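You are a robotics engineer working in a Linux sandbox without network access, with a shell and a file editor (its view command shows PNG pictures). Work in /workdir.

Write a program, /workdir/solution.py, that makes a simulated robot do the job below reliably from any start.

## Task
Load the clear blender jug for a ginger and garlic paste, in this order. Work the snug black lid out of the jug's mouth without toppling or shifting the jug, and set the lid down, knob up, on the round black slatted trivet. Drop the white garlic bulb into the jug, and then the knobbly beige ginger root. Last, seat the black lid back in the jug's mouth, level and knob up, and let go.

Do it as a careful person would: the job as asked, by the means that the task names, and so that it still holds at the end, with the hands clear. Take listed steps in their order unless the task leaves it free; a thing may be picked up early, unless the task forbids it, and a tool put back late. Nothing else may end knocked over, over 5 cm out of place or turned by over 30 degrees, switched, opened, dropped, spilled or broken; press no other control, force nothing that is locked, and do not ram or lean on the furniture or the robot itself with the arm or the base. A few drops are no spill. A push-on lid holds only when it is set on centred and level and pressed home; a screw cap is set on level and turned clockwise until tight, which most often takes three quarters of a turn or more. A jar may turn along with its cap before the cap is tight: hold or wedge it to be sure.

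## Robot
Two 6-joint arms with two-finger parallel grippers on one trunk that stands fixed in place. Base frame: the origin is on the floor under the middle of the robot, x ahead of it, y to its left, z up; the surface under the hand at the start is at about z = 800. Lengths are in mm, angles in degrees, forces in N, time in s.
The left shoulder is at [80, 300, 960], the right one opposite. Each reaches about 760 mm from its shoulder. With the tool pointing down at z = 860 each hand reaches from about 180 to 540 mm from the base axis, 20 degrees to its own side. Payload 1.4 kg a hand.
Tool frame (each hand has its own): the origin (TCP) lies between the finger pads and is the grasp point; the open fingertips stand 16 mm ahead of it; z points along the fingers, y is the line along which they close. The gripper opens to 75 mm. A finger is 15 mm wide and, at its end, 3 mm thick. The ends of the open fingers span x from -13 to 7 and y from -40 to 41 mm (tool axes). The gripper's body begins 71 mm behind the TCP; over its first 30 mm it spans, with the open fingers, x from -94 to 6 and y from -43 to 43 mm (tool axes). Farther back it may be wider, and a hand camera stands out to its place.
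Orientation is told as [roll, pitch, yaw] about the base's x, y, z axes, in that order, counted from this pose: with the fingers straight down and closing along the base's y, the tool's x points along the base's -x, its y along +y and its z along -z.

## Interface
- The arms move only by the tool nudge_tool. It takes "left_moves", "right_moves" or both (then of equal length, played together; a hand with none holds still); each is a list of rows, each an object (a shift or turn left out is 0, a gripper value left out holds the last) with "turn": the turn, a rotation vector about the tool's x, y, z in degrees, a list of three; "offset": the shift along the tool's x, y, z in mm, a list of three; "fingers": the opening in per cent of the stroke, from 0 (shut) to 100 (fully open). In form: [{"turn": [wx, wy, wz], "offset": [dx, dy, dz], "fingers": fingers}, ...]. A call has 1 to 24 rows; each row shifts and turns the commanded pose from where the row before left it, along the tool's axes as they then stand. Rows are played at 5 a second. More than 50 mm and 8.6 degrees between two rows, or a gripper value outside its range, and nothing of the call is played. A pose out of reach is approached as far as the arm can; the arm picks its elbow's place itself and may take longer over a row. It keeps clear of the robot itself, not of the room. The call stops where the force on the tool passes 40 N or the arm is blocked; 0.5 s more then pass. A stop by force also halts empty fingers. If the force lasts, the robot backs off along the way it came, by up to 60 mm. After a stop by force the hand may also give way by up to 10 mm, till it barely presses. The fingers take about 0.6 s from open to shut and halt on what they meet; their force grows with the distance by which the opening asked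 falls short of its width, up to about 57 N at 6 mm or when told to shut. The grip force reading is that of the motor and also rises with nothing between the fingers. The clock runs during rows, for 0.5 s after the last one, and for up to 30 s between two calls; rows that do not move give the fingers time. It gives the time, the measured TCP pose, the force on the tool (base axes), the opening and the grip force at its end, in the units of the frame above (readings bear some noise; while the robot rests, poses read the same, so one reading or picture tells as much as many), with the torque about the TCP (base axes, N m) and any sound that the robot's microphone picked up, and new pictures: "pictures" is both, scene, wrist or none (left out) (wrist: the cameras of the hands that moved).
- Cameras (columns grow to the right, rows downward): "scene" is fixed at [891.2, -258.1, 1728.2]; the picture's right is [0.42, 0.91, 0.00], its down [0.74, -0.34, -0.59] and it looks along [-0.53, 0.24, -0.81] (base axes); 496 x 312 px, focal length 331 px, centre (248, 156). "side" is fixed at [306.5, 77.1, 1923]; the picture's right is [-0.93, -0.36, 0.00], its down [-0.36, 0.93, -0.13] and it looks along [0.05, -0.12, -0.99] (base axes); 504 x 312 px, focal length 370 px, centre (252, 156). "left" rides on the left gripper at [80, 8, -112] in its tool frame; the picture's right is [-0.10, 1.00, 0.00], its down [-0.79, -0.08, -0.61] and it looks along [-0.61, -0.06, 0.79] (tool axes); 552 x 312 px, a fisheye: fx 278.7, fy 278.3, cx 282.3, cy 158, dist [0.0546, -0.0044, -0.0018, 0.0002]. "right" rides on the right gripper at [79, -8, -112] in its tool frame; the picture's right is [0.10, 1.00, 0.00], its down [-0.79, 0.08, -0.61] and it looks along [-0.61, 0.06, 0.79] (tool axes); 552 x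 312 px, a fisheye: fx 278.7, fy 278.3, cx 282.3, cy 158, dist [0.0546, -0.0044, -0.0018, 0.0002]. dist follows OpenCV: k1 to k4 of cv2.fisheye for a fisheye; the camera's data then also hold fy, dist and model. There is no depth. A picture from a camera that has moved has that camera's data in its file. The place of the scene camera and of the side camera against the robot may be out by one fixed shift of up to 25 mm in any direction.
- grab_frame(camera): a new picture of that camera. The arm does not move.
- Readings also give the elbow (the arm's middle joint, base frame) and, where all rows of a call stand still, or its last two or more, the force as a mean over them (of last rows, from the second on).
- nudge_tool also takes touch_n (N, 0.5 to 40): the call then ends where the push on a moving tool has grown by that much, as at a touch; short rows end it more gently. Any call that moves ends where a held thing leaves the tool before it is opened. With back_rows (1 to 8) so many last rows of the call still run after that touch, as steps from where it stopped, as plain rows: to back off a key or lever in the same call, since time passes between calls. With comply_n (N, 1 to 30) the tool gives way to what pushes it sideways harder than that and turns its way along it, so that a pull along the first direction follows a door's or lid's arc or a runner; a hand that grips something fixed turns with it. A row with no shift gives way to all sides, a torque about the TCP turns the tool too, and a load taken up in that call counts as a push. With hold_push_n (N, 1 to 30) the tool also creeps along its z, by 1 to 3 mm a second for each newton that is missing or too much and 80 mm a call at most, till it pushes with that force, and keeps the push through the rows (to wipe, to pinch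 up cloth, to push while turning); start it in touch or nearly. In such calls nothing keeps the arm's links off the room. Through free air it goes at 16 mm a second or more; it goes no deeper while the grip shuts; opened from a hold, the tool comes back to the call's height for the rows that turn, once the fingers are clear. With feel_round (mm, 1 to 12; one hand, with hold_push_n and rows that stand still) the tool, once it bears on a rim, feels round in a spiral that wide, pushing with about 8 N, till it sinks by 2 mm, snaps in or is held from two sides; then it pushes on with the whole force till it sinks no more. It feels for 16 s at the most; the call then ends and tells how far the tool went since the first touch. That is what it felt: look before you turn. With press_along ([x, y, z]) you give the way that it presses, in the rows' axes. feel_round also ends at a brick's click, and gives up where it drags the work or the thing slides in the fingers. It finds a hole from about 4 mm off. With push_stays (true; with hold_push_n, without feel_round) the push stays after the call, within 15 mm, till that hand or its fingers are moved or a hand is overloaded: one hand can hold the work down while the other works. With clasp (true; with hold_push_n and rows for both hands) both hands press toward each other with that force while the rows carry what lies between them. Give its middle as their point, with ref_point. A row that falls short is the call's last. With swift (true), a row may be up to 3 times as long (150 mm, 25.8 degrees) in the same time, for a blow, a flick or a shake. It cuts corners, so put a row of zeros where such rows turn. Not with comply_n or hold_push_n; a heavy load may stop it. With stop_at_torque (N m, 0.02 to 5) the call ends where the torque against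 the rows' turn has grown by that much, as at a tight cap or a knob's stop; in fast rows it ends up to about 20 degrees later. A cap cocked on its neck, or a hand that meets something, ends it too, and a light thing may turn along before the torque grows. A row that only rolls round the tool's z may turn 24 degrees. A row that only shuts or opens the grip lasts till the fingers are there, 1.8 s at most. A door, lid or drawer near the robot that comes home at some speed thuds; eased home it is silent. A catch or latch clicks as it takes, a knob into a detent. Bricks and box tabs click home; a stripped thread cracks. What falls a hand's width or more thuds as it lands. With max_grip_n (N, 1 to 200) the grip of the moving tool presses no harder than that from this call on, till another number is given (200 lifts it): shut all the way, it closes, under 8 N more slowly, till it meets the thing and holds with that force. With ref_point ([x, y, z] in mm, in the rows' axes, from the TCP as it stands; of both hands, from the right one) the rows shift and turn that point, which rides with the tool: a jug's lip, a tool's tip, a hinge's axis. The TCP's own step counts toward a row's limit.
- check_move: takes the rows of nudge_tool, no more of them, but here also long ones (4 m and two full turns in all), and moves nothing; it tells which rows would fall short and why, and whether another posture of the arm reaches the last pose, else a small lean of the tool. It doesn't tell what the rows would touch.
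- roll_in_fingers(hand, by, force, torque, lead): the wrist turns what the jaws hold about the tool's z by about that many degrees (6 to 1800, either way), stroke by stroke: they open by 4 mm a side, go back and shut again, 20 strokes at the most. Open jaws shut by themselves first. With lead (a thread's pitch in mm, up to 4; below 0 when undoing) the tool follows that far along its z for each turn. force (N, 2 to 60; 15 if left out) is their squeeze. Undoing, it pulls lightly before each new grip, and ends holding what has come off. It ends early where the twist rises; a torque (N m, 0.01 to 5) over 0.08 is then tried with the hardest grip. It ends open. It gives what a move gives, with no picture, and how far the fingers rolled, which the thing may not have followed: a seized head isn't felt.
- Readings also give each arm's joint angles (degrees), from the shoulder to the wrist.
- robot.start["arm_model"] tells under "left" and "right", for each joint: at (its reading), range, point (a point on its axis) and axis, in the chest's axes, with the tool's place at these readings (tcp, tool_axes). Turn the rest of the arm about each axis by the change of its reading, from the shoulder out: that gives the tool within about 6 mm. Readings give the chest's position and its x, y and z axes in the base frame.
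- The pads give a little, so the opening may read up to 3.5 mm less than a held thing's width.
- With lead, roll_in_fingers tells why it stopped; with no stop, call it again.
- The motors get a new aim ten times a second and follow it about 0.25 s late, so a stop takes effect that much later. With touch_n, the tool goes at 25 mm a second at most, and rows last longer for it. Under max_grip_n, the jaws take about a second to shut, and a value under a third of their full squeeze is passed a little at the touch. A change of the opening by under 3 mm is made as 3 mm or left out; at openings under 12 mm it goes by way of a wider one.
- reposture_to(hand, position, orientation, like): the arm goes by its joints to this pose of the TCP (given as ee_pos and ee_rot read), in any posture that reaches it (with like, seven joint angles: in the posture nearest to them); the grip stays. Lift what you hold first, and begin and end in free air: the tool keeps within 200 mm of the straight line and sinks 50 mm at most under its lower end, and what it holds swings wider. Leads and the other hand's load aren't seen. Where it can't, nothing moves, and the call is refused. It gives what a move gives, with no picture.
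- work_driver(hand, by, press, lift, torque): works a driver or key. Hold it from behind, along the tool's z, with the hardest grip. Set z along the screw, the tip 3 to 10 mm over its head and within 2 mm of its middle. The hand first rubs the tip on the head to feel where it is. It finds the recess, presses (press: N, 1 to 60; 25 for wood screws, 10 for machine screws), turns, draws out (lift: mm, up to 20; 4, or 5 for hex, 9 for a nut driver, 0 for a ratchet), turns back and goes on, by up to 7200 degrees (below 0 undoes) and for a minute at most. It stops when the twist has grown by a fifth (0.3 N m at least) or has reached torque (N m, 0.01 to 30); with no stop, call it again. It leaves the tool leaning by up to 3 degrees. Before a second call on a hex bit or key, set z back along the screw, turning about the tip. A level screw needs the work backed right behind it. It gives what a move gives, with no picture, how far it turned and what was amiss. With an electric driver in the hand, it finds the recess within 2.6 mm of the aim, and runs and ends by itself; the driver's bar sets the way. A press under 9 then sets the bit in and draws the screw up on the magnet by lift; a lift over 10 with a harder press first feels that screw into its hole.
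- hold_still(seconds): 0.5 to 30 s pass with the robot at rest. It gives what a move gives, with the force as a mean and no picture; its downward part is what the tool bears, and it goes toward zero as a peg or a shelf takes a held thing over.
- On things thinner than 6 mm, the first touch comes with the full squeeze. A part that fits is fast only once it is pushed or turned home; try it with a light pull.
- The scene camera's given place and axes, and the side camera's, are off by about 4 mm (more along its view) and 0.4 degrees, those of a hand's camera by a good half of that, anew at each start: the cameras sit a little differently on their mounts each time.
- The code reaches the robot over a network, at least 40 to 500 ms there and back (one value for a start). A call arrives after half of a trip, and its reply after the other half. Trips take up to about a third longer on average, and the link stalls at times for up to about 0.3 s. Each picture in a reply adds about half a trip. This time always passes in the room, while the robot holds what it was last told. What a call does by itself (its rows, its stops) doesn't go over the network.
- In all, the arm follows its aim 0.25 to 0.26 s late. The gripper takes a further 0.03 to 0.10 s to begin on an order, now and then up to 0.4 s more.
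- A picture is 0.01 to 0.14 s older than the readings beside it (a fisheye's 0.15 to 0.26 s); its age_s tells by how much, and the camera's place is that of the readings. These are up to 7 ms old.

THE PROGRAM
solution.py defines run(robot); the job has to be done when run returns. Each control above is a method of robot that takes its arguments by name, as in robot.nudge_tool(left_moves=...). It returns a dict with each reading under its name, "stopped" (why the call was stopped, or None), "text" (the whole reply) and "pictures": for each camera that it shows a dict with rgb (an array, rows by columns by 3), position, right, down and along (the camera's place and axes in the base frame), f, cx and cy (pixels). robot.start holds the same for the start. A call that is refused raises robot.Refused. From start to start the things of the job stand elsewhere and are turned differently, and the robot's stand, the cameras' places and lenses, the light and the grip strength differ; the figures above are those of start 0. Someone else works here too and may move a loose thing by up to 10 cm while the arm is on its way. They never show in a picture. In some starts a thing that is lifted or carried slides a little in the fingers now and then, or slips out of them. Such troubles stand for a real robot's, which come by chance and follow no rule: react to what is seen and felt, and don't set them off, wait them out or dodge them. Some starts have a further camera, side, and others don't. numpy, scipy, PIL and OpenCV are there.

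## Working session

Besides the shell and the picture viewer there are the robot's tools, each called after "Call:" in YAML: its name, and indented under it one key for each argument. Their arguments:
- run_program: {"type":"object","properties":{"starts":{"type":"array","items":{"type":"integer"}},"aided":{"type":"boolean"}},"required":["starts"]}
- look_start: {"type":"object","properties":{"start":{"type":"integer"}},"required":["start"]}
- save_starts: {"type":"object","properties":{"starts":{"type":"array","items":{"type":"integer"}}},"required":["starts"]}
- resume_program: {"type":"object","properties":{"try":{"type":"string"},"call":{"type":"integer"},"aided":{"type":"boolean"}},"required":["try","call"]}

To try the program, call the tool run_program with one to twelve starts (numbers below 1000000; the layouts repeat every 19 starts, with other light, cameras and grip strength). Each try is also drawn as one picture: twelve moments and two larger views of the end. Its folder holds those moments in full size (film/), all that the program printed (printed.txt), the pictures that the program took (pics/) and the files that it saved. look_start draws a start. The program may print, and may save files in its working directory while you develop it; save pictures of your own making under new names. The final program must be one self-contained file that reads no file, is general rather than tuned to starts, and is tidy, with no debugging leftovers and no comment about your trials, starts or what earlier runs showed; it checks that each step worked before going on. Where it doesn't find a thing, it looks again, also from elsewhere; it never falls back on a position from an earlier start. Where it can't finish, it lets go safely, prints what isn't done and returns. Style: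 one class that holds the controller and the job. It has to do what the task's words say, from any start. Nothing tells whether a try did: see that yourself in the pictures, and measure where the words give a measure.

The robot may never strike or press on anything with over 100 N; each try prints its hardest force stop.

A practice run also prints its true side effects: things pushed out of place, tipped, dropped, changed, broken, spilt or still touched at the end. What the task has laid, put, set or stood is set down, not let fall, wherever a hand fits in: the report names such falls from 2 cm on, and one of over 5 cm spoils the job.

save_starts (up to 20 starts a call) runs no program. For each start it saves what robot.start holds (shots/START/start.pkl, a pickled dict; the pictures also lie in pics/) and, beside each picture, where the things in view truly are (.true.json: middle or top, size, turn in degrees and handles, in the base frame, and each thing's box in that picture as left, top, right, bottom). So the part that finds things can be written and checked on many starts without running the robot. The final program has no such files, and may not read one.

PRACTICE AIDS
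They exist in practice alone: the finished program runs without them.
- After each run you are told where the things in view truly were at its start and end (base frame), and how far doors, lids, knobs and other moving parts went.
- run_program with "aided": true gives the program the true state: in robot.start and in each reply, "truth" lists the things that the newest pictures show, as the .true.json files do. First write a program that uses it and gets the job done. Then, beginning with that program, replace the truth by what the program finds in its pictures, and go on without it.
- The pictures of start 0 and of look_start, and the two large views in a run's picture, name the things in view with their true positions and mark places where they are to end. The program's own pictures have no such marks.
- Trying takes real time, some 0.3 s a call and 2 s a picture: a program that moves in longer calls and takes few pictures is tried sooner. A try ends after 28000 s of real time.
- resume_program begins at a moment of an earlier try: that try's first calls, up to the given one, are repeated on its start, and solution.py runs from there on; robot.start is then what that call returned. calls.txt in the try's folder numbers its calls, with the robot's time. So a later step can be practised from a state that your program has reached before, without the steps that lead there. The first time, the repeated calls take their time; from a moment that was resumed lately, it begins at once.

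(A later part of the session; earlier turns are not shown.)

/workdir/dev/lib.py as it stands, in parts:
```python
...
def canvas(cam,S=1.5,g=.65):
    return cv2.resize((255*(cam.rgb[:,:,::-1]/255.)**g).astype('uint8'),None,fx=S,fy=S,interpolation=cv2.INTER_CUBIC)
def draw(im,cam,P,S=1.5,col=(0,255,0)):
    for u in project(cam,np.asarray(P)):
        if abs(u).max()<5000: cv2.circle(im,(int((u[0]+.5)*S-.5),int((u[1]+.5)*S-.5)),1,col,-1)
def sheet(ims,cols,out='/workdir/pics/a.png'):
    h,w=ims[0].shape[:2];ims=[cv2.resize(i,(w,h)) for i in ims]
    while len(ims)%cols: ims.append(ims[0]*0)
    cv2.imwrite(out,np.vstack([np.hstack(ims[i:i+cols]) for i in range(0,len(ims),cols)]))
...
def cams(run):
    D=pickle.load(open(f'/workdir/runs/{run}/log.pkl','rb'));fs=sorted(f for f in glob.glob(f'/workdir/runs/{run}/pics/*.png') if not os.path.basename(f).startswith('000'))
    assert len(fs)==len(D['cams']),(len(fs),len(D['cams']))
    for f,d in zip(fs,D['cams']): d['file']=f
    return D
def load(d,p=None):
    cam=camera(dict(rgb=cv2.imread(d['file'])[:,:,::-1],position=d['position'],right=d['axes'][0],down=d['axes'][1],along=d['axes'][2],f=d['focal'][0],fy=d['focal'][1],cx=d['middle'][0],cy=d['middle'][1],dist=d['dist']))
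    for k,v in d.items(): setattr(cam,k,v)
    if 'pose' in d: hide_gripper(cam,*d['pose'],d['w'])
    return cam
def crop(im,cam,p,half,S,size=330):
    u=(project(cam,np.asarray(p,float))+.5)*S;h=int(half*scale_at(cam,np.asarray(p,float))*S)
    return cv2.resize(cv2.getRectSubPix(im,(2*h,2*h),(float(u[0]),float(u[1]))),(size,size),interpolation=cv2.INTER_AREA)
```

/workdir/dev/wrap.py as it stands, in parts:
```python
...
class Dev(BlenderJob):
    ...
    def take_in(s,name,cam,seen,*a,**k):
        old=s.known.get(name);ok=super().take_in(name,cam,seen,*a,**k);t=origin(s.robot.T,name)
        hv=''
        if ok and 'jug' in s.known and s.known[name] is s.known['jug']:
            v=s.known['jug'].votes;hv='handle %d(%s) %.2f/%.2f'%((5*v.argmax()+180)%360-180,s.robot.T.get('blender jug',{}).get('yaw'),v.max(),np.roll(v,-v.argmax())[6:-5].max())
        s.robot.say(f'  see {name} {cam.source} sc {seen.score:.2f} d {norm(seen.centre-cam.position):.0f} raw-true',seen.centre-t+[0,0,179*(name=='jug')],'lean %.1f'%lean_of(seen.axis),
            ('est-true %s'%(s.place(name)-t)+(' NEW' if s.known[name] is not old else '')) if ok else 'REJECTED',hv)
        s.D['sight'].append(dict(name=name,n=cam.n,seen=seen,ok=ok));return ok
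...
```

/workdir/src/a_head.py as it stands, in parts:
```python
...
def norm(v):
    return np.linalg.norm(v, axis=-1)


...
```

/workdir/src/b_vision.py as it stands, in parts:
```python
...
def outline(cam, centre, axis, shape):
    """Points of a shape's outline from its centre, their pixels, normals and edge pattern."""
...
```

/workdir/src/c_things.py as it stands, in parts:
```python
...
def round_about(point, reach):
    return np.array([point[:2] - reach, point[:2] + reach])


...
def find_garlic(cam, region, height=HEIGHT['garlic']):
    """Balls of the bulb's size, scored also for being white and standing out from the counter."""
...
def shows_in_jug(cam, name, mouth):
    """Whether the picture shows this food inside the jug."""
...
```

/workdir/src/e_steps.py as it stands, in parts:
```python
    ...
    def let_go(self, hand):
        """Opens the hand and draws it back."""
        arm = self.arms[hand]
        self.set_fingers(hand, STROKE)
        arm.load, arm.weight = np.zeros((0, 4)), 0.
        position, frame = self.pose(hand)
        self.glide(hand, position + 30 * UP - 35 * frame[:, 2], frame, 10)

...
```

Call:
run_program:
  starts: [2,7,14]
  aided: true

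```text
start 2: the program ran to its end; ended at 339 s after 202 calls; force stops 0; side effects: none; picture: runs/009_start2/film.png
truly, at the start (base frame, mm): blender lid middle [530.0, 0.0, 1012.0], turned -90.0 degrees; trivet middle [476.0, 234.0, 809.0], turned -139.0 degrees; garlic bulb middle [483.0, -188.0, 821.0], turned -51.0 degrees; blender jug middle [530.0, -25.0, 903.0], turned -90.0 degrees; ginger root middle [494.0, -299.0, 815.0], turned 19.0 degrees; sponge middle [610.0, -500.0, 816.0]; right burner knob middle [707.0, -294.0, 868.0], turned to 0.0 degrees (shut 0.0, open 180.0); left burner knob middle [707.0, 50.0, 868.0], turned to 0.0 degrees (shut 0.0, open 180.0); jackfruit seed middle [628.0, 615.0, 811.0], turned -47.0 degrees; chilli middle [780.0, 400.0, 816.0], turned -20.0 degrees; husk bowl middle [450.0, 700.0, 818.0], turned -90.0 degrees; jackfruit seed middle [663.0, 608.0, 810.0], turned -7.0 degrees; seed husk middle [432.0, 706.0, 808.0], turned 80.0 degrees; seed husk middle [462.0, 714.0, 808.0], turned -70.0 degrees; chilli middle [795.0, 435.0, 816.0], turned -14.0 degrees; jackfruit seed bowl middle [660.0, 645.0, 825.0], turned -90.0 degrees
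truly, at the end (base frame, mm): blender lid middle [478.0, 236.0, 837.0], turned -66.0 degrees; trivet middle [476.0, 234.0, 809.0], turned -139.0 degrees; garlic bulb middle [550.0, 26.0, 850.0], turned -34.0 degrees; blender jug middle [530.0, -25.0, 903.0], turned -90.0 degrees; ginger root middle [494.0, -299.0, 815.0], turned 19.0 degrees; sponge middle [610.0, -500.0, 816.0]; seed husk middle [454.0, 684.0, 808.0], turned 10.0 degrees; husk bowl middle [450.0, 700.0, 818.0], turned -90.0 degrees; seed husk middle [432.0, 706.0, 808.0], turned 80.0 degrees
truly, parts that move: right burner knob turns from 0 (shut) to 180 (open) degrees: 0 at the start, 0 to 0 on the way, 0 at the end; left burner knob turns from 0 (shut) to 180 (open) degrees: 0 at the start, 0 to 0 on the way, 0 at the end
Not done: dropping the garlic into the jug; dropping the ginger into the jug; seating the lid in the jug.

start 7: the program ran to its end; ended at 363 s after 182 calls; force stops 0; side effects: none; picture: runs/009_start7/film.png
truly, at the start (base frame, mm): blender lid middle [580.0, -50.0, 1012.0], turned -90.0 degrees; trivet middle [437.0, 141.0, 809.0], turned -6.0 degrees; garlic bulb middle [459.0, -89.0, 821.0], turned -121.0 degrees; blender jug middle [580.0, -75.0, 903.0], turned -90.0 degrees; ginger root middle [536.0, -290.0, 815.0], turned 91.0 degrees; seed husk middle [504.0, 634.0, 808.0], turned 10.0 degrees; right burner knob middle [757.0, -344.0, 868.0], turned to 0.0 degrees (shut 0.0, open 180.0); sponge middle [660.0, -550.0, 816.0]; husk bowl middle [500.0, 650.0, 818.0], turned -90.0 degrees; seed husk middle [482.0, 656.0, 808.0], turned 80.0 degrees; seed husk middle [512.0, 664.0, 808.0], turned -70.0 degrees; jackfruit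 seed middle [700.0, 573.0, 812.0], turned 0.0 degrees; jackfruit seed bowl middle [710.0, 595.0, 825.0], turned -90.0 degrees; chilli middle [830.0, 350.0, 816.0], turned -20.0 degrees
truly, at the end (base frame, mm): blender lid middle [443.0, 145.0, 837.0], turned -79.0 degrees; trivet middle [437.0, 141.0, 809.0], turned -6.0 degrees; garlic bulb middle [599.0, -27.0, 848.0], turned -137.0 degrees; blender jug middle [580.0, -75.0, 903.0], turned -90.0 degrees; ginger root middle [536.0, -290.0, 815.0], turned 91.0 degrees; seed husk middle [504.0, 634.0, 808.0], turned 10.0 degrees; seed husk middle [482.0, 656.0, 808.0], turned 80.0 degrees; husk bowl middle [500.0, 650.0, 818.0], turned -90.0 degrees; seed husk middle [512.0, 664.0, 808.0], turned -70.0 degrees
truly, parts that move: right burner knob turns from 0 (shut) to 180 (open) degrees: 0 at the start, 0 to 0 on the way, 0 at the end; left burner knob turns from 0 (shut) to 180 (open) degrees: 0 at the start, 0 to 0 on the way, 0 at the end; right vessel cupboard door turns from 0 (shut) to 108 (open) degrees: 0 at the start, 0 to 0 on the way, 0 at the end
Not done: dropping the garlic into the jug; dropping the ginger into the jug; seating the lid in the jug.

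start 14: the program ran to its end; ended at 472 s after 219 calls; force stops 0; side effects: none; picture: runs/009_start14/film.png
truly, at the start (base frame, mm): blender lid middle [630.0, 0.0, 1012.0], turned -90.0 degrees; trivet middle [546.0, 217.0, 809.0], turned -163.0 degrees; garlic bulb middle [487.0, -217.0, 821.0], turned 124.0 degrees; blender jug middle [630.0, -25.0, 903.0], turned -90.0 degrees; ginger root middle [579.0, -302.0, 815.0], turned 104.0 degrees; sponge middle [710.0, -500.0, 816.0]; right burner knob middle [807.0, -294.0, 868.0], turned to 0.0 degrees (shut 0.0, open 180.0); husk bowl middle [550.0, 700.0, 818.0], turned -90.0 degrees
truly, at the end (base frame, mm): blender lid middle [557.0, 219.0, 837.0], turned -73.0 degrees; trivet middle [546.0, 217.0, 809.0], turned -163.0 degrees; garlic bulb middle [650.0, 17.0, 851.0], turned 159.0 degrees; blender jug middle [630.0, -25.0, 903.0], turned -90.0 degrees; ginger root middle [579.0, -302.0, 815.0], turned 104.0 degrees
truly, parts that move: right burner knob turns from 0 (shut) to 180 (open) degrees: 0 at the start, 0 to 0 on the way, 0 at the end; left burner knob turns from 0 (shut) to 180 (open) degrees: 0 at the start, 0 to 0 on the way, 0 at the end
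Not done: dropping the garlic into the jug; dropping the ginger into the jug; seating the lid in the jug.
```

```bash
cd /workdir
for s in 2 7 14; do grep -E "handle|confirm|recheck|lies_|drop_in|REJ|STOP|FAIL" runs/009_start$s/log.txt | cut -c1-175 | awk 'NR>4 && NR<19' | sed 's/raw-true//;s/est-true/est/' | grep -vE "^ *[0-9]+ +[0-9.]+ +see lid left" | head -9; echo; done; cd dev; cat > j3.py <<'E'
from lib import *
ims=[]
for run in sys.argv[1:]:
  D=cams(run);k=0
  for d in D['cams']:
    if d['source'] in HANDS and 'jug' in d['places'] and 'garlic' not in d['places'] and d['n']>75 and d['w']>70:
        j=d['places']['jug'];b=np.r_[j[:2],COLLAR+30]
        if abs(norm(d['position']-b)-380)<130 and k<2:
            cam=load(d);k+=1;f=sorted(find_garlic(cam,round_about(b,45),COLLAR+22),key=lambda s:-s.score)[0]
            im=canvas(cam,4,.7);draw(im,cam,f.centre+outline(cam,f.centre,f.axis,SHAPES['garlic'])[0],4)
            c=crop(im,cam,b,90,4,260);cv2.putText(c,'%.2f'%f.score,(3,15),0,.6,(0,255,255));ims.append(c)
sheet(ims,6)
E
python j3.py 009_start2 009_start7 009_start14
```

```text
 25  42.0   see lid scene sc 0.72 d 873  [-14.9  12.9   5.3] lean 0.1 est [6.9 7.9 0.7] handle -90(-90.0) 0.65/0.50
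 26  42.0   see lid side sc 0.66 d 948  [ -5.4   8.8 -14.5] lean 0.1 est [5.4 8.  0.6] handle -90(-90.0) 1.08/0.52
 53  78.6 confirm ['trivet'] -> True 
 53  78.6 recheck ['trivet'] -> True 
 63  93.3 lid_lies_on ['left', 'trivet'] -> True lid:[478  236  829.6]/0 jug:[ 530     0  1005.5]/0
 77 117.3   see jug scene sc 0.88 d 996  [6.5 4.2 9.5] lean 0.0 est [ 5.2  8.7 -0.3] handle -90(-90.0) 1.45/0.63
 77 117.3 confirm ['jug'] -> True 
 77 117.3 recheck ['jug'] -> True 
 82 130.1 lies_in_jug ['garlic'] -> False 

 25  47.5   see lid scene sc 0.70 d 1203  [10.1 -1.9 -5.8] lean 0.1 est [6.3 2.6 0.4] handle -90(-90.0) 0.73/0.27
 26  47.5   see lid side sc 0.58 d 953  [15.8  2.1  3.4] lean 0.1 est [7.4 2.5 0.4] handle -90(-90.0) 0.87/0.31
 51  88.4 confirm ['trivet'] -> True 
 51  88.4 recheck ['trivet'] -> True 
 62 107.0 lid_lies_on ['left', 'trivet'] -> True lid:[443  145  829.6]/0 jug:[ 580   -50  1005.5]/0
 77 135.3   see jug scene sc 0.65 d 1346  [5.2 1.7 6.2] lean 0.0 est [ 3.5  5.3 -0.2] handle -90(-90.0) 1.44/0.59
 77 135.3 confirm ['jug'] -> True 
 77 135.3 recheck ['jug'] -> True 
 82 150.0 lies_in_jug ['garlic'] -> False 

 25  52.3   see lid scene sc 0.80 d 857  [ 9.  -5.1 -0.7] lean 0.2 est [ 6.2 -1.6  0.4] handle -85(-90.0) 0.83/0.53
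 26  52.3   see lid side sc 0.59 d 955  [ 5.8 -6.4 11.9] lean 0.1 est [ 6.3 -2.5  0.5] handle -85(-90.0) 0.92/0.53
 48  92.1   glide l [ 631.1   -1.7 1072. ] miss [-2.3  0.8  4.3] F [-6.7, 3.7, -2.9] FAIL
 48  92.1   glide l [ 629.6   -1.6 1072. ] miss [-0.8  0.7  4.3] F [-6.7, 3.7, -2.9] FAIL
 49  93.6 STOPPED nudge_tool stopped in row 3 (left hand): the force on the tool changed by as much as was asked; the commanded pose now lies on the row's line, as far along a
 49  93.6   glide l [628.8  -0.9 830.7] miss [ -1.    0.7 232.3] F [9.0, -4.3, 2.2] FAIL
```

View /workdir/pics/a.png

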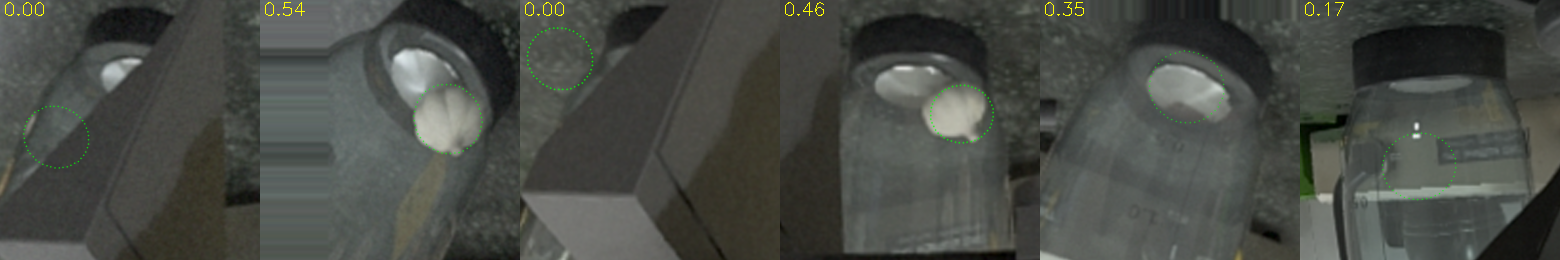

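```bash
cd /workdir; ls; ls src dev runs; wc -l src/*.py; cat src/a_head.py
```

```text
dev
pics
runs
shots
solution.py
src
start0
summ.py
dev:
__pycache__
base.py
build.sh
col.py
ed.py
exp.py
g1.py
j1.py
j2.py
j3.py
job.py
kin.py
l1.py
l2.py
lib.py
lidfits.pkl
m1.py
mont.py
ov.py
pp.sh
t1.py
t2.py
t3.py
t4.py
t5.py
t6.py
t7.py
t7b.py
vis.py
wrap.py

runs:
002_start0
003_start2
004_start2
005_start2
005_start8
006_start0
006_start1
006_start14
006_start6
007_start2
008_start2
008_start7
009_start14
009_start2
009_start7

src:
a_head.py
b_vision.py
c_things.py
d_job.py
e_steps.py
  170 src/a_head.py
  204 src/b_vision.py
  161 src/c_things.py
  333 src/d_job.py
  403 src/e_steps.py
 1271 total
"""Loads the blender jug: lid onto the trivet, garlic and ginger into the jug, lid back on.

Things are found by their outlines in the pictures. Every sighting feeds one estimate of where
the things stand and of how far the arms' joints and the fixed cameras are off their readings.
Lengths are in mm and angles in degrees; poses are true ones, in the base frame.
"""
from itertools import product
from types import SimpleNamespace as Record

import cv2
import numpy as np
from scipy.linalg import block_diag
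from scipy.ndimage import minimum_filter
from scipy.spatial.transform import Rotation

UP = np.array([0., 0., 1.])
HANDS = ('left', 'right')
COUNTER = 800.
WORKSPACE = np.array([[320., -470.], [730., 470.]])

# Heights of the things' origins: the jug's mouth, the trivet's top and the food's middle. The
# lid's origin is the middle of its brim's underside; its plug reaches down from there.
HEIGHT = {'jug': COUNTER + 205, 'trivet': COUNTER + 18, 'garlic': COUNTER + 20, 'ginger': COUNTER + 15}
COLLAR = COUNTER + 26
PLUG = 12.
KNOB_FOOT = 14.5
LID_SEATS = {'jug': HEIGHT['jug'], 'trivet': HEIGHT['trivet'] + PLUG, 'counter': COUNTER + PLUG}
WEIGHT = {'lid': .8, 'garlic': .35, 'ginger': .45}

# The middle line of the jug's handle: radius, and height from the mouth.
HANDLE = np.array([(70, -123), (98, -124), (108, -112), (108, -87), (108, -63), (108, -38), (98, -27), (74, -24)])

# A shape is a list of round parts: (profile of radius and height, number of outline points,
# shade of the near outline, shade of the far one). Shade 1 is brighter outside, -1 brighter
# inside, 0 either, and None leaves that stretch out.
SHAPES = {
    'lid': [([(72, 0), (73, 1), (73, 10), (72, 12.5), (69.5, 13.5)], 120, 1, 0),
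            ([(70, 8)], 80, -1, None),
            ([(22.5, 15.5), (23.5, 16.5), (23.5, 23.5), (22.6, 25.6), (20.5, 26.5), (10, 27)], 40, 1, 0),
            ([(23.5, 23)], 30, -1, None)],
    'jug': [([(48, -26), (48, 0)], 80, 1, None), ([(48, 0)], 60, -1, None), ([(29, 1)], 50, -1, -1)],
    'trivet': [([(90, -7), (90, -2), (88, 0)], 120, 0, 0), ([(80, -1)], 80, 0, 0)],
    'garlic': [([(22 * np.sin(a), 19.5 * np.cos(a)) for a in np.linspace(.2, 2.9, 10)], 48, -1, -1)],
}

# The gripper in the tool frame: one finger's outline (y counts outward from its pad), the
# fingertips' lower corner, and balls (x, y, z, radius) that enclose the hand.
STROKE = 75.
FINGER = np.array([[-21.9, -.7, -8], [-6.9, -.3, 14], [4.9, -.2, 16], [5, 2.8, 16], [3.7, 8.2, -9], [1.7, 19.5, -30]])
TIP = np.array([5., 0., 16.])
HAND_BALLS = np.array([(x, y, z, r) for x, ys, z, r in [
    (-2, (-40, 40), 8, 8), (-12, (-45, 45), -20, 15), (-20, (-42, 42), -52, 22), (-60, (-40, 40), -62, 18),
    (-15, (-28, 28), -88, 24), (-74, (-28, 28), -88, 24), (-30, (0,), -130, 45), (-10, (0,), -185, 45),
    (80, (0,), -118, 28), (105, (0,), -150, 20), (125, (0,), -179, 22), (55, (0,), -165, 22)] for y in ys], float)

# The six moving joints: their friction (degrees of lag) and softness (degrees for a N m).
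JOINTS = [0, 1, 3, 4, 5, 6]
FRICTION = np.array([.18, .55, .58, .33, .25, .25])
SOFTNESS = np.array([.72, .72, .72, 5.7, 5.7, 5.7])

# How far the joints and the fixed cameras may be off their readings, and how well a picture
# places each thing (sideways in mm, in range as a share of it, and in lean).
OFFSET_SPREAD = np.array([1.5, 1.5, 1.5, 2.5, 2.5, 2.5])
SAG_SPREAD = np.array([.3, .5, .5, .5, .4, .4])
PLAY_SPREAD = np.array([.25, .15, .15, .2, .3, .3])
MOUNT_SPREAD = np.array([14., 14., 14., .5, .5, .5])
SIGHT_NOISE = {'lid': (.4, .015, 1.5), 'jug': (1, .03, 90), 'trivet': (1, .02, 3), 'garlic': (1, .04, 90), 'ginger': (2, 1, 90)}

# The score that confirms a thing at its known place, and the one that finds it at a new place.
SCORES = {'lid': (.33, .42), 'jug': (.36, .45), 'trivet': (.28, .35), 'garlic': (.45, .58), 'ginger': (.3, .42)}

LID_LIFT = 48.
CARRY_HEIGHT = HEIGHT['jug'] + 90
PRESS = 6.
FOOD_GRIP = 30.
TRIES = 5


# ---------------------------------------------------------------- geometry

def norm(v):
    return np.linalg.norm(v, axis=-1)


def unit(v):
    return v / (norm(v)[..., None] + 1e-12)


def turn(vector):
    """Rotation matrix of a rotation vector."""
    return cv2.Rodrigues(np.radians(np.asarray(vector, float)))[0]


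def turn_of(matrix):
    return Rotation.from_matrix(matrix).as_rotvec(degrees=True)


def turn_between(a, b):
    axis = np.cross(a, b)
    return turn(unit(axis) * np.degrees(np.arctan2(norm(axis), a @ b)))


def lean_of(axis):
    return np.degrees(np.arccos(np.clip(axis[2], -1, 1)))


def level(heading):
    return np.array([np.cos(np.radians(heading)), np.sin(np.radians(heading)), 0.])


def heading_of(v):
    return np.degrees(np.arctan2(v[1], v[0]))


def aim(heading, tilt):
    """Tool axes with the fingers tilted forward from straight down, toward the heading."""
    return turn([0, 0, heading]) @ turn([0, -tilt, 0]) @ np.diag([-1., 1., -1.])


def across(axis):
    u = unit(np.cross(axis, [0., 1., 0.] if abs(axis[1]) < .9 else [1., 0., 0.]))
    return u, np.cross(axis, u)


def least_gap(balls, posts, floor):
    """The least gap between balls (x, y, z, radius) and a floor with posts (x, y, radius, top)."""
    beside, above = norm(balls[:, None, :2] - posts[:, :2]) - posts[:, 2], balls[:, 2:3] - posts[:, 3]
    gaps = np.where((beside > 0) & (above > 0), np.hypot(beside, above), np.maximum(beside, above)).min(1)
    return (np.minimum(gaps, balls[:, 2] - floor) - balls[:, 3]).min()


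def arm_model(model, chest, chest_axes):
    """The arm's joint axes and its tool pose at the model's readings, in the base frame."""
    def pick(key):
        return np.array(model[key], float)[JOINTS]
    frame = Rotation.from_matrix(chest_axes.T @ np.array(model['tool_axes']).T).as_matrix()
    return Record(zero=pick('at'), limits=pick('range').T, points=pick('point') @ chest_axes + chest,
                  axes=unit(pick('axis') @ chest_axes), tcp=np.array(model['tcp']) @ chest_axes + chest, frame=frame)


def forward(arm, q):
    """Tool position and axes, and the joints' points and axes."""
    R, shift, points, axes = np.eye(3), np.zeros(3), [], []
    for point, axis, angle in zip(arm.points, arm.axes, q - arm.zero):
        points.append(R @ point + shift)
        axes.append(R @ axis)
        R = R @ turn(axis * angle)
        shift = points[-1] - R @ point
    return R @ arm.tcp + shift, R @ arm.frame, np.array(points), np.array(axes)


def inverse(arm, position, frame, seed=None, margin=0.):
    """Joint angles for a tool pose that keep the margin from the joints' stops, or None."""
    if seed is None:
        seed = np.r_[heading_of(position - arm.points[0]) * arm.axes[0][2], 30, 80, 35, 90, 0]
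    q, last = np.array(seed, float), np.inf
    for _ in range(60):
        p, R, points, axes = forward(arm, q)
        miss = np.r_[position - p, 200 * np.radians(turn_of(frame @ R.T))]
        if norm(miss) < .1:
            return q
        if abs(last - norm(miss)) < .002:
            break
        last = norm(miss)
        J = np.vstack([np.cross(axes, p - points).T, 200 * axes.T])
        step = np.degrees(np.linalg.solve(J.T @ J + 25 * np.eye(6), J.T @ miss))
        q = np.clip(q + step * min(1, 25 / np.abs(step).max()), arm.limits[0] + margin, arm.limits[1] - margin)
    return None
```

```bash
cd /workdir; cat src/b_vision.py src/c_things.py
```

```text
# ---------------------------------------------------------------- pictures

def camera(picture):
    """A picture with its camera's data and its edges."""
    cam = Record(rgb=np.asarray(picture['rgb'])[..., :3].astype(np.float32), position=np.array(picture['position'], float),
                 axes=np.array([picture[key] for key in ('right', 'down', 'along')], float),
                 focal=np.array([picture['f'], picture.get('fy') or picture['f']], float),
                 middle=np.array([picture['cx'], picture['cy']], float), dist=picture.get('dist'))
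    cam.free = np.ones(cam.rgb.shape[:2], np.float32)
    return with_edges(cam)


def halved(cam):
    """The same picture at half the size, for things so close that their edges are wide and soft."""
    return with_edges(Record(rgb=cv2.pyrDown(cam.rgb), free=cam.free[::2, ::2].copy(), position=cam.position, axes=cam.axes,
                             focal=cam.focal / 2, middle=cam.middle / 2, dist=cam.dist), .6)


def with_edges(cam, blur=None):
    smooth = cv2.GaussianBlur((cam.rgb / 255) ** .6, (0, 0), blur or (.6 if cam.dist is None else 1.))
    gx, gy = cv2.Scharr(smooth, -1, 1, 0) / 32, cv2.Scharr(smooth, -1, 0, 1) / 32
    power = (gx * gx + gy * gy).sum(2)
    lx, ly = gx.sum(2) / 3 ** .5, gy.sum(2) / 3 ** .5
    slope = np.hypot(lx, ly)
    # Two channels hold an edge's direction without its sign, and two with it.
    cam.edges = np.dstack([(gx * gx - gy * gy).sum(2), (2 * gx * gy).sum(2), lx * slope, ly * slope]).astype(np.float32)
    cam.power = (power + max(2 * np.percentile(power, 30), 2e-5)).astype(np.float32)
    return cam


def fisheye(angle, k):
    return 1 + k[0] * angle ** 2 + k[1] * angle ** 4 + k[2] * angle ** 6 + k[3] * angle ** 8


def project(cam, points):
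    local = (points - cam.position) @ cam.axes.T
    side, depth = local[..., :2], local[..., 2]
    if cam.dist is None:
        return cam.middle + cam.focal * side / np.maximum(depth, 1)[..., None]
    angle = np.minimum(np.arctan2(norm(side), depth), 1.6)
    return cam.middle + cam.focal * unit(side) * (angle * fisheye(angle, cam.dist))[..., None]


def rays(cam, pixels):
    side = (pixels - cam.middle) / cam.focal
    angle = np.arctan(norm(side))
    if cam.dist is not None:
        for _ in range(8):
            angle = norm(side) / fisheye(angle, cam.dist)
    return np.concatenate([unit(side) * np.sin(angle)[..., None], np.cos(angle)[..., None]], -1) @ cam.axes


def at_height(cam, pixels, height):
    ray = rays(cam, pixels)
    return cam.position + ray * ((height - cam.position[2]) / np.minimum(ray[..., 2:], -.02))


def scale_at(cam, point):
    """Pixels to a mm."""
    offset = point - cam.position
    return cam.focal[0] / max(norm(offset) if cam.dist is not None else offset @ cam.axes[2], 30)


def sample(image, pixels):
    grid = pixels.astype(np.float32).reshape(-1, pixels.shape[-2], 2)
    return cv2.remap(image, grid[..., 0], grid[..., 1], cv2.INTER_LINEAR).reshape(pixels.shape[:-1] + image.shape[2:])


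def shadow(cam, points):
    """Mask of the pixels that the points' convex hull covers."""
    mask = np.zeros(cam.free.shape, np.uint8)
    return cv2.fillConvexPoly(mask, cv2.convexHull(np.rint(project(cam, points)).astype(np.int32)), 1)


def hide_gripper(cam, position, frame, opening):
    finger = np.array([(-12, 0, 17), (6, 0, 17), (6, 4, 17), (8, 0, -66), (8, 20, -60), (8, 15, -35), (-90, 0, -66), (-90, 20, -66)])
    parts = [(finger + [0, opening / 2, 0]) * [1, side, 1] for side in (1, -1)]
    parts.append(np.array(list(product((-90, 8), (-50, 0, 50), (-60, -100)))))
    covered = np.max([shadow(cam, position + part @ frame.T) for part in parts], 0)
    cam.free = 1 - cv2.dilate(covered, np.ones((13, 13), np.uint8)).astype(np.float32)


def circle(axis, count=96):
    u, v = across(axis)
    angles = np.linspace(0, 2 * np.pi, count, endpoint=False)[:, None]
    return np.cos(angles) * u + np.sin(angles) * v


def edge_pattern(normals, shade):
    """What the edge channels hold along an outline with these normals and shades."""
    x, y = normals.T
    return np.c_[(x * x - y * y) * (shade == 0), 2 * x * y * (shade == 0), x * shade, y * shade].astype(np.float32)


def outline(cam, centre, axis, shape):
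    """Points of a shape's outline from its centre, their pixels, normals and edge pattern."""
    ring, parts = circle(axis), []
    for profile, count, near_shade, far_shade in shape:
        points = np.concatenate([radius * ring + height * axis for radius, height in profile])
        sight = centre + points - cam.position
        view = unit(sight.mean(0))
        flat = sight @ np.transpose(across(view)) / np.maximum(sight @ view, 1)[:, None]
        hull = cv2.convexHull((flat * 1000).astype(np.float32), returnPoints=False)[:, 0]
        hull = np.r_[hull, hull[0]]
        arc = np.r_[0, np.cumsum(norm(np.diff(unit(sight[hull]), axis=0)))]
        points = np.stack([np.interp(np.arange(count) * arc[-1] / count, arc, column) for column in points[hull].T], 1)
        pixels = project(cam, centre + points)
        normals = unit(np.roll(pixels, -1, 0) - np.roll(pixels, 1, 0))[:, ::-1] * [1, -1]
        normals *= np.sign(((pixels - pixels.mean(0)) * normals).sum())
        near = ((project(cam, centre + points + axis) - pixels) * normals).sum(1) < -.15 * scale_at(cam, centre)
        pattern = edge_pattern(normals, np.where(near, near_shade, far_shade or 0))
        keep = near | (far_shade is not None)
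        parts.append((points[keep], pixels[keep], normals[keep], pattern[keep]))
    return [np.concatenate(column) for column in zip(*parts)]


def seek_edges(cam, pixels, normals, pattern, span):
    """How far along each normal the matching edge lies, and how clear it is."""
    steps = np.arange(-span, span + .01, .5)
    probes = pixels[:, None] + steps[None, :, None] * normals[:, None]
    match = np.maximum((sample(cam.edges, probes) * pattern[:, None]).sum(2), 0)
    peak = (match[:, 1:-1] >= match[:, :-2]) & (match[:, 1:-1] > match[:, 2:])
    clarity = match / (sample(cam.power, probes) + 1e-9) * (match / (match.max(1, keepdims=True) + 1e-12)) ** .25
    clarity = (clarity * np.exp(-.5 * (steps / (.7 * span)) ** 2))[:, 1:-1] * peak
    rows, best = np.arange(len(pixels)), clarity.argmax(1) + 1
    before, top, after = (np.sqrt(match[rows, best + k]) for k in (-1, 0, 1))
    gap = steps[best] + .25 * (before - after) / np.minimum(before - 2 * top + after, -1e-9)
    weight = clarity[rows, best - 1] * (sample(cam.free, probes[rows, best]) > .99)
    return np.where(weight > 0, gap, 0), weight


def edge_motion(cam, points, normals, motions):
    """How far the points' pixels move along their normals under each motion."""
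    pixels = project(cam, points)
    return np.stack([((project(cam, points + .01 * motion) - pixels) * normals).sum(1) * 100 for motion in motions], 1)


def fit_shape(cam, centre, axis, shape, lean):
    """Fits a shape's outline to the edges near it; its axis may give by about the lean."""
    start, start_axis, (u, v) = centre, axis, across(axis)
    prior = 1 / np.r_[30, 30, 30, np.radians([lean, lean])] ** 2
    for span in (2, 2, 1.5, 1.5) if cam.dist is None else (6, 5, 4, 3, 3, 2, 2):
        points, pixels, normals, pattern = outline(cam, centre, axis, shape)
        gap, weight = seek_edges(cam, pixels, normals, pattern, span)
        A = edge_motion(cam, centre + points, normals, [*np.eye(3), np.cross(u, points), np.cross(v, points)])
        leant = np.cross(start_axis, axis)
        moved, step = np.r_[centre - start, leant @ u, leant @ v], np.zeros(5)
        for _ in range(4):
            w = .3 * weight / (1 + ((gap - A @ step) / (.25 * span)) ** 2)
            step = np.linalg.solve(A.T @ (A * w[:, None]) + np.diag(prior), A.T @ (w * gap) - prior * moved)
        centre, axis = centre + step[:3], unit(axis + np.cross(step[3] * u + step[4] * v, axis))
    _, pixels, normals, pattern = outline(cam, centre, axis, shape)
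    gap, weight = seek_edges(cam, pixels, normals, pattern, 2.5)
    shown = max(sample(cam.free, pixels).sum(), .6 * len(pixels))
    return Record(centre=centre, axis=axis, score=(weight * np.exp(-.5 * (gap / 1.2) ** 2)).sum() / shown)


def edge_field(cam):
    """The edges with the weak ones raised to the strong, and widened a little."""
    return cv2.GaussianBlur(cam.edges * (cam.free / cam.power)[..., None], (0, 0), .8 if cam.dist is None else 1.5)


def search_shape(cam, shape, poses, reach, lean, keep=5):
    """Slides the outline over the picture round each pose, and fits it at the best places."""
    pad, (rows, columns), matches = 100, cam.free.shape, []
    field = cv2.copyMakeBorder(edge_field(cam), pad, pad, pad, pad, cv2.BORDER_CONSTANT)
    for centre, axis in poses:
        middle, span = project(cam, centre), int(np.clip(reach * scale_at(cam, centre), 4, pad // 2))
        if not (-span < middle[0] < columns + span and -span < middle[1] < rows + span):
            continue
        _, pixels, _, pattern = outline(cam, centre, axis, shape)
        total = np.zeros((2 * span + 1, 2 * span + 1), np.float32)
        for (x, y), wanted in zip(np.rint(pixels).astype(int), pattern):
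            if -span < x < columns + span and -span < y < rows + span:
                total += field[pad + y - span:pad + y + span + 1, pad + x - span:pad + x + span + 1] @ wanted
        y, x = np.unravel_index(total.argmax(), total.shape)
        swing = turn_between(unit(centre - cam.position), rays(cam, middle + [x - span, y - span]))
        matches.append((total.max() / len(pixels), cam.position + swing @ (centre - cam.position), axis))
    matches.sort(key=lambda match: -match[0])
    return [fit_shape(cam, centre, axis, shape, lean) for _, centre, axis in matches[:keep]]


def finger_shift(cam, position, frame, opening):
    """How far the fingers show from where the camera's data put them (tool axes), and a score."""
    points, normals = [], []
    for side in (1, -1):
        corners = position + ((FINGER + [0, opening / 2, 0]) * [1, side, 1]) @ frame.T
        for a, b in zip(corners[:-1], corners[1:]):
            run = project(cam, b) - project(cam, a)
            count = max(3, int(norm(run) / 3))
            points += [a + (b - a) * (i + .5) / count for i in range(count)]
            normals += [side * unit(run)[::-1] * [1, -1]] * count
    points, normals = np.array(points), np.array(normals)
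    pattern = edge_pattern(normals, np.ones(len(points)))
    shifts = np.array(list(product(range(-9, 10), range(-9, 10), range(-6, 7, 3)))) @ cam.axes
    field = cv2.GaussianBlur(cam.edges / (cam.power[..., None] + 1e-3), (0, 0), 1)
    shift = shifts[(sample(field, project(cam, points + shifts[:, None])) * pattern).sum((1, 2)).argmax()]
    for span in (3, 2, 2):
        gap, weight = seek_edges(cam, project(cam, points + shift), normals, pattern, span)
        A, w = edge_motion(cam, points + shift, normals, np.eye(3)), weight / (1 + gap ** 2)
        shift = shift + np.linalg.solve(A.T @ (A * w[:, None]) + .01 * np.eye(3), A.T @ (w * gap))
    return frame.T @ shift, (weight * np.exp(-.5 * gap ** 2)).mean()


# ---------------------------------------------------------------- the things

def spots(region, height, spacing):
    """Points that cover a level region (two corners) evenly."""
    counts = np.maximum(np.ceil((region[1] - region[0]) / spacing), 1).astype(int)
    return np.array([(*(region[0] + (np.array(index) + .5) / counts * (region[1] - region[0])), height)
                     for index in product(*map(range, counts))])


def round_about(point, reach):
    return np.array([point[:2] - reach, point[:2] + reach])


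def inside(point, region, slack):
    return bool(np.all((point[:2] > region[0] - slack) & (point[:2] < region[1] + slack)))


def against_counter(cam):
    """The picture's colours as multiples of the counter's, which takes out exposure and cast."""
    image = cv2.GaussianBlur(cam.rgb, (0, 0), .7) + 4
    pixels = project(cam, spots(np.array([[400, -400], [650, 400]]), COUNTER, 12))
    shown = sample(cam.free, pixels) > .99
    colours = sample(image, pixels)[shown] if shown.sum() > 40 else image[cam.free > 0]
    return image / np.median(colours, 0)


def disc(centre, radii):
    return np.concatenate([centre + radius * circle(UP, 32) for radius in radii])


def grain(cam, points):
    """How strongly the edges at these points run one way, as slats do."""
    pixels = project(cam, points)
    free = sample(cam.free, pixels)
    return norm(free @ sample(cam.edges[..., :2] / cam.power[..., None], pixels)) / max(free.sum(), .3 * len(free))


def find_lid(cam, region, heights, axes=(UP,)):
    """Round things with the lid's brim and knob, scored also for a smooth top."""
    fixed = cam.dist is None
    poses = [(spot, axis) for height in heights for spot in spots(region, height, 70 if fixed else 40) for axis in axes]
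    if scale_at(cam, np.mean([spot for spot, _ in poses], 0)) > 1.4:
        cam = halved(cam)
    found = search_shape(cam, SHAPES['lid'], poses, 45 if fixed else 35, 1. if fixed else 4.)
    for seen in found if fixed else ():
        seen.score *= np.clip(1.4 - 2 * grain(cam, disc(seen.centre + 12 * UP, range(32, 62, 6))), .3, 1)
    return found


def find_jug(cam, region):
    """The clear jug shows by its black collar and the steel hub on top of that."""
    return search_shape(cam, SHAPES['jug'], [(spot, UP) for spot in spots(region, COLLAR, 50)], 35, .3)


def handle_votes(cam, mouth, axis):
    """For each five degrees round the jug, how much the picture looks like its handle there."""
    line = np.concatenate([np.linspace(a, b, 4, endpoint=False) for a, b in zip(HANDLE, HANDLE[1:])])
    field, votes = edge_field(cam), []
    for heading in range(0, 360, 5):
        points = mouth + line @ np.array([level(heading), UP]) @ turn_between(UP, axis).T
        pixels = project(cam, points)
        normals = unit(np.gradient(pixels, axis=0))[:, ::-1] * [1, -1]
        half, pattern = 9.5 * scale_at(cam, points.mean(0)), edge_pattern(normals, np.zeros(len(line)))
        votes.append(np.min([(sample(field, pixels + side * normals) * pattern).sum(1) for side in (half, -half)], 0).clip(0).mean())
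    return np.array(votes)


def find_trivet(cam, region):
    """Round things of the trivet's size, scored also for parallel slats."""
    poses = [(spot, UP) for spot in spots(region, HEIGHT['trivet'], 60)]
    found = search_shape(cam, SHAPES['trivet'], poses, 45, 1. if cam.dist is None else 3., keep=8)
    for seen in found:
        seen.score *= min(1, grain(cam, disc(seen.centre, range(10, 70, 6))) / .45)
    return found


def find_garlic(cam, region, height=HEIGHT['garlic']):
    """Balls of the bulb's size, scored also for being white and standing out from the counter."""
    poses = [(spot, UP) for spot in spots(region, height, 50)]
    tint, free = against_counter(cam), cam.free
    white = ((tint.min(2) > 1.3) & (np.abs(np.log(tint[..., 0] / tint[..., 2]) - .1) < .2)).astype(np.float32)
    cam.free = free * cv2.dilate(white, np.ones((7, 7), np.uint8))
    found = search_shape(cam, SHAPES['garlic'], poses, 35, .1, keep=12)
    cam.free = free
    for seen in found:
        ring = circle(unit(seen.centre - cam.position), 32)
        core, rim, around = (project(cam, np.concatenate([seen.centre + r * ring for r in radii]))
                             for radii in ((3, 7, 11, 15), (14, 17), (28, 32)))
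        contrast = np.median(sample(tint, rim)) / max(np.median(sample(tint, around)), .1)
        seen.score *= sample(white, core).mean() ** 2 * np.clip((contrast - 1.1) / .4, 0, 1)
        seen.balls = np.array([[0., 0., 23.]])
    return found


def beige(cam):
    """Mask of the pixels that may be ginger, and every pixel's warmth (red over green and over blue)."""
    tint = against_counter(cam)
    warmth = np.log(tint[..., :1] / tint[..., 1:])
    mask = (tint[..., 0] - tint[..., 2] > .4) & (warmth[..., 1] > .3) & (warmth[..., 0] > .08)
    return cv2.morphologyEx(mask.astype(np.uint8), cv2.MORPH_OPEN, np.ones((2, 2), np.uint8), anchor=(0, 0)), warmth


def find_ginger(cam, region):
    """Beige patches of the root's size, each told as a cluster of balls (x, y, radius) round its centre."""
    mask, warmth = beige(cam)
    count, labels, stats, middles = cv2.connectedComponentsWithStats(mask)
    found = []
    for label in range(1, count):
        centre = at_height(cam, middles[label], HEIGHT['ginger'])
        scale = scale_at(cam, centre)
        area = stats[label, cv2.CC_STAT_AREA] / scale ** 2
        if not (inside(centre, region, 40) and 1300 < area < 6000):
            continue
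        patch = np.pad((labels == label).astype(np.uint8), 1)
        depth = cv2.distanceTransform(patch, cv2.DIST_L2, cv2.DIST_MASK_PRECISE)[1:-1, 1:-1]
        rows, columns = np.nonzero((depth > 5 * scale) & (depth > cv2.dilate(depth, np.ones((3, 3))) - .6))
        if len(rows) < 3:
            continue
        cores = at_height(cam, np.c_[columns, rows].astype(float), HEIGHT['ginger'])
        radii = (depth[rows, columns] - .5) / [scale_at(cam, core) for core in cores]
        length = (norm(cores[:, None] - cores) + radii + radii[:, None]).max()
        misses = np.r_[(np.median(warmth[labels == label], 0) - [.23, .64]) / [.07, .15], (length - 93) / 22, (radii.max() - 18) / 8]
        border = cv2.dilate(patch, np.ones((3, 3), np.uint8)) > patch
        hidden = 1 - np.pad(cam.free, 1)[border].mean()
        found.append(Record(centre=centre, axis=UP, score=np.exp(-.25 * misses @ misses) * (1 - hidden), hidden=hidden,
                            balls=np.c_[(cores - centre)[:, :2], np.minimum(radii, 16)]))
    return found


def shows_in_jug(cam, name, mouth):
    """Whether the picture shows this food inside the jug."""
    floor = np.r_[mouth[:2], COLLAR]
    if name == 'garlic':
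        balls = [seen.centre for seen in find_garlic(cam, round_about(floor, 45), COLLAR + 22) if seen.score > .45]
        return any(norm(at_height(cam, project(cam, ball), COLLAR + 22)[:2] - floor[:2]) < 48 for ball in balls)
    within = shadow(cam, np.vstack([disc(floor, [48]), disc(floor + 80 * UP, [55])]))
    return (beige(cam)[0] * within * cam.free).sum() / scale_at(cam, floor) ** 2 > 700


def pinches(balls):
    """Ways to pinch a cluster of balls: (cost, heading of the fingers' width, middle, width needed)."""
    headings, places = np.arange(0, 180, 6.), np.arange(-34, 35, 2.)
    along = np.array([level(h)[:2] for h in headings])
    closing = along[:, ::-1] * [-1, 1]
    x, y = (along @ balls[:, :2].T)[:, None], (closing @ balls[:, :2].T)[:, None]

    def bounds(half):
        reach = balls[:, 2] ** 2 - np.maximum(np.abs(x - places[:, None]) - half, 0) ** 2
        reach = np.where(reach > 0, np.sqrt(np.abs(reach)), -500)
        return (y - reach).min(2), (y + reach).max(2)
    (low, high), (wide_low, wide_high) = bounds(5), bounds(13)
    width = np.maximum(high - low, 0)
    # A pinch holds where no small turn or slide lets the fingers close much further.
    wrapped = np.vstack([width[-2:, ::-1], width, width[:2, ::-1]])
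    give = width - minimum_filter(wrapped, (5, 7), mode='nearest')[2:-2]
    needed = wide_high - wide_low
    cost = give + .25 * np.abs(places) + .05 * width + np.maximum(needed - 52, 0) + 100 * (width < 20)
    return [(cost[i, j], heading, places[j] * along[i] + (wide_high + wide_low)[i, j] / 2 * closing[i], needed[i, j])
            for i, heading in enumerate(headings) for j in [cost[i].argmin()] if needed[i, j] < STROKE - 8]
```

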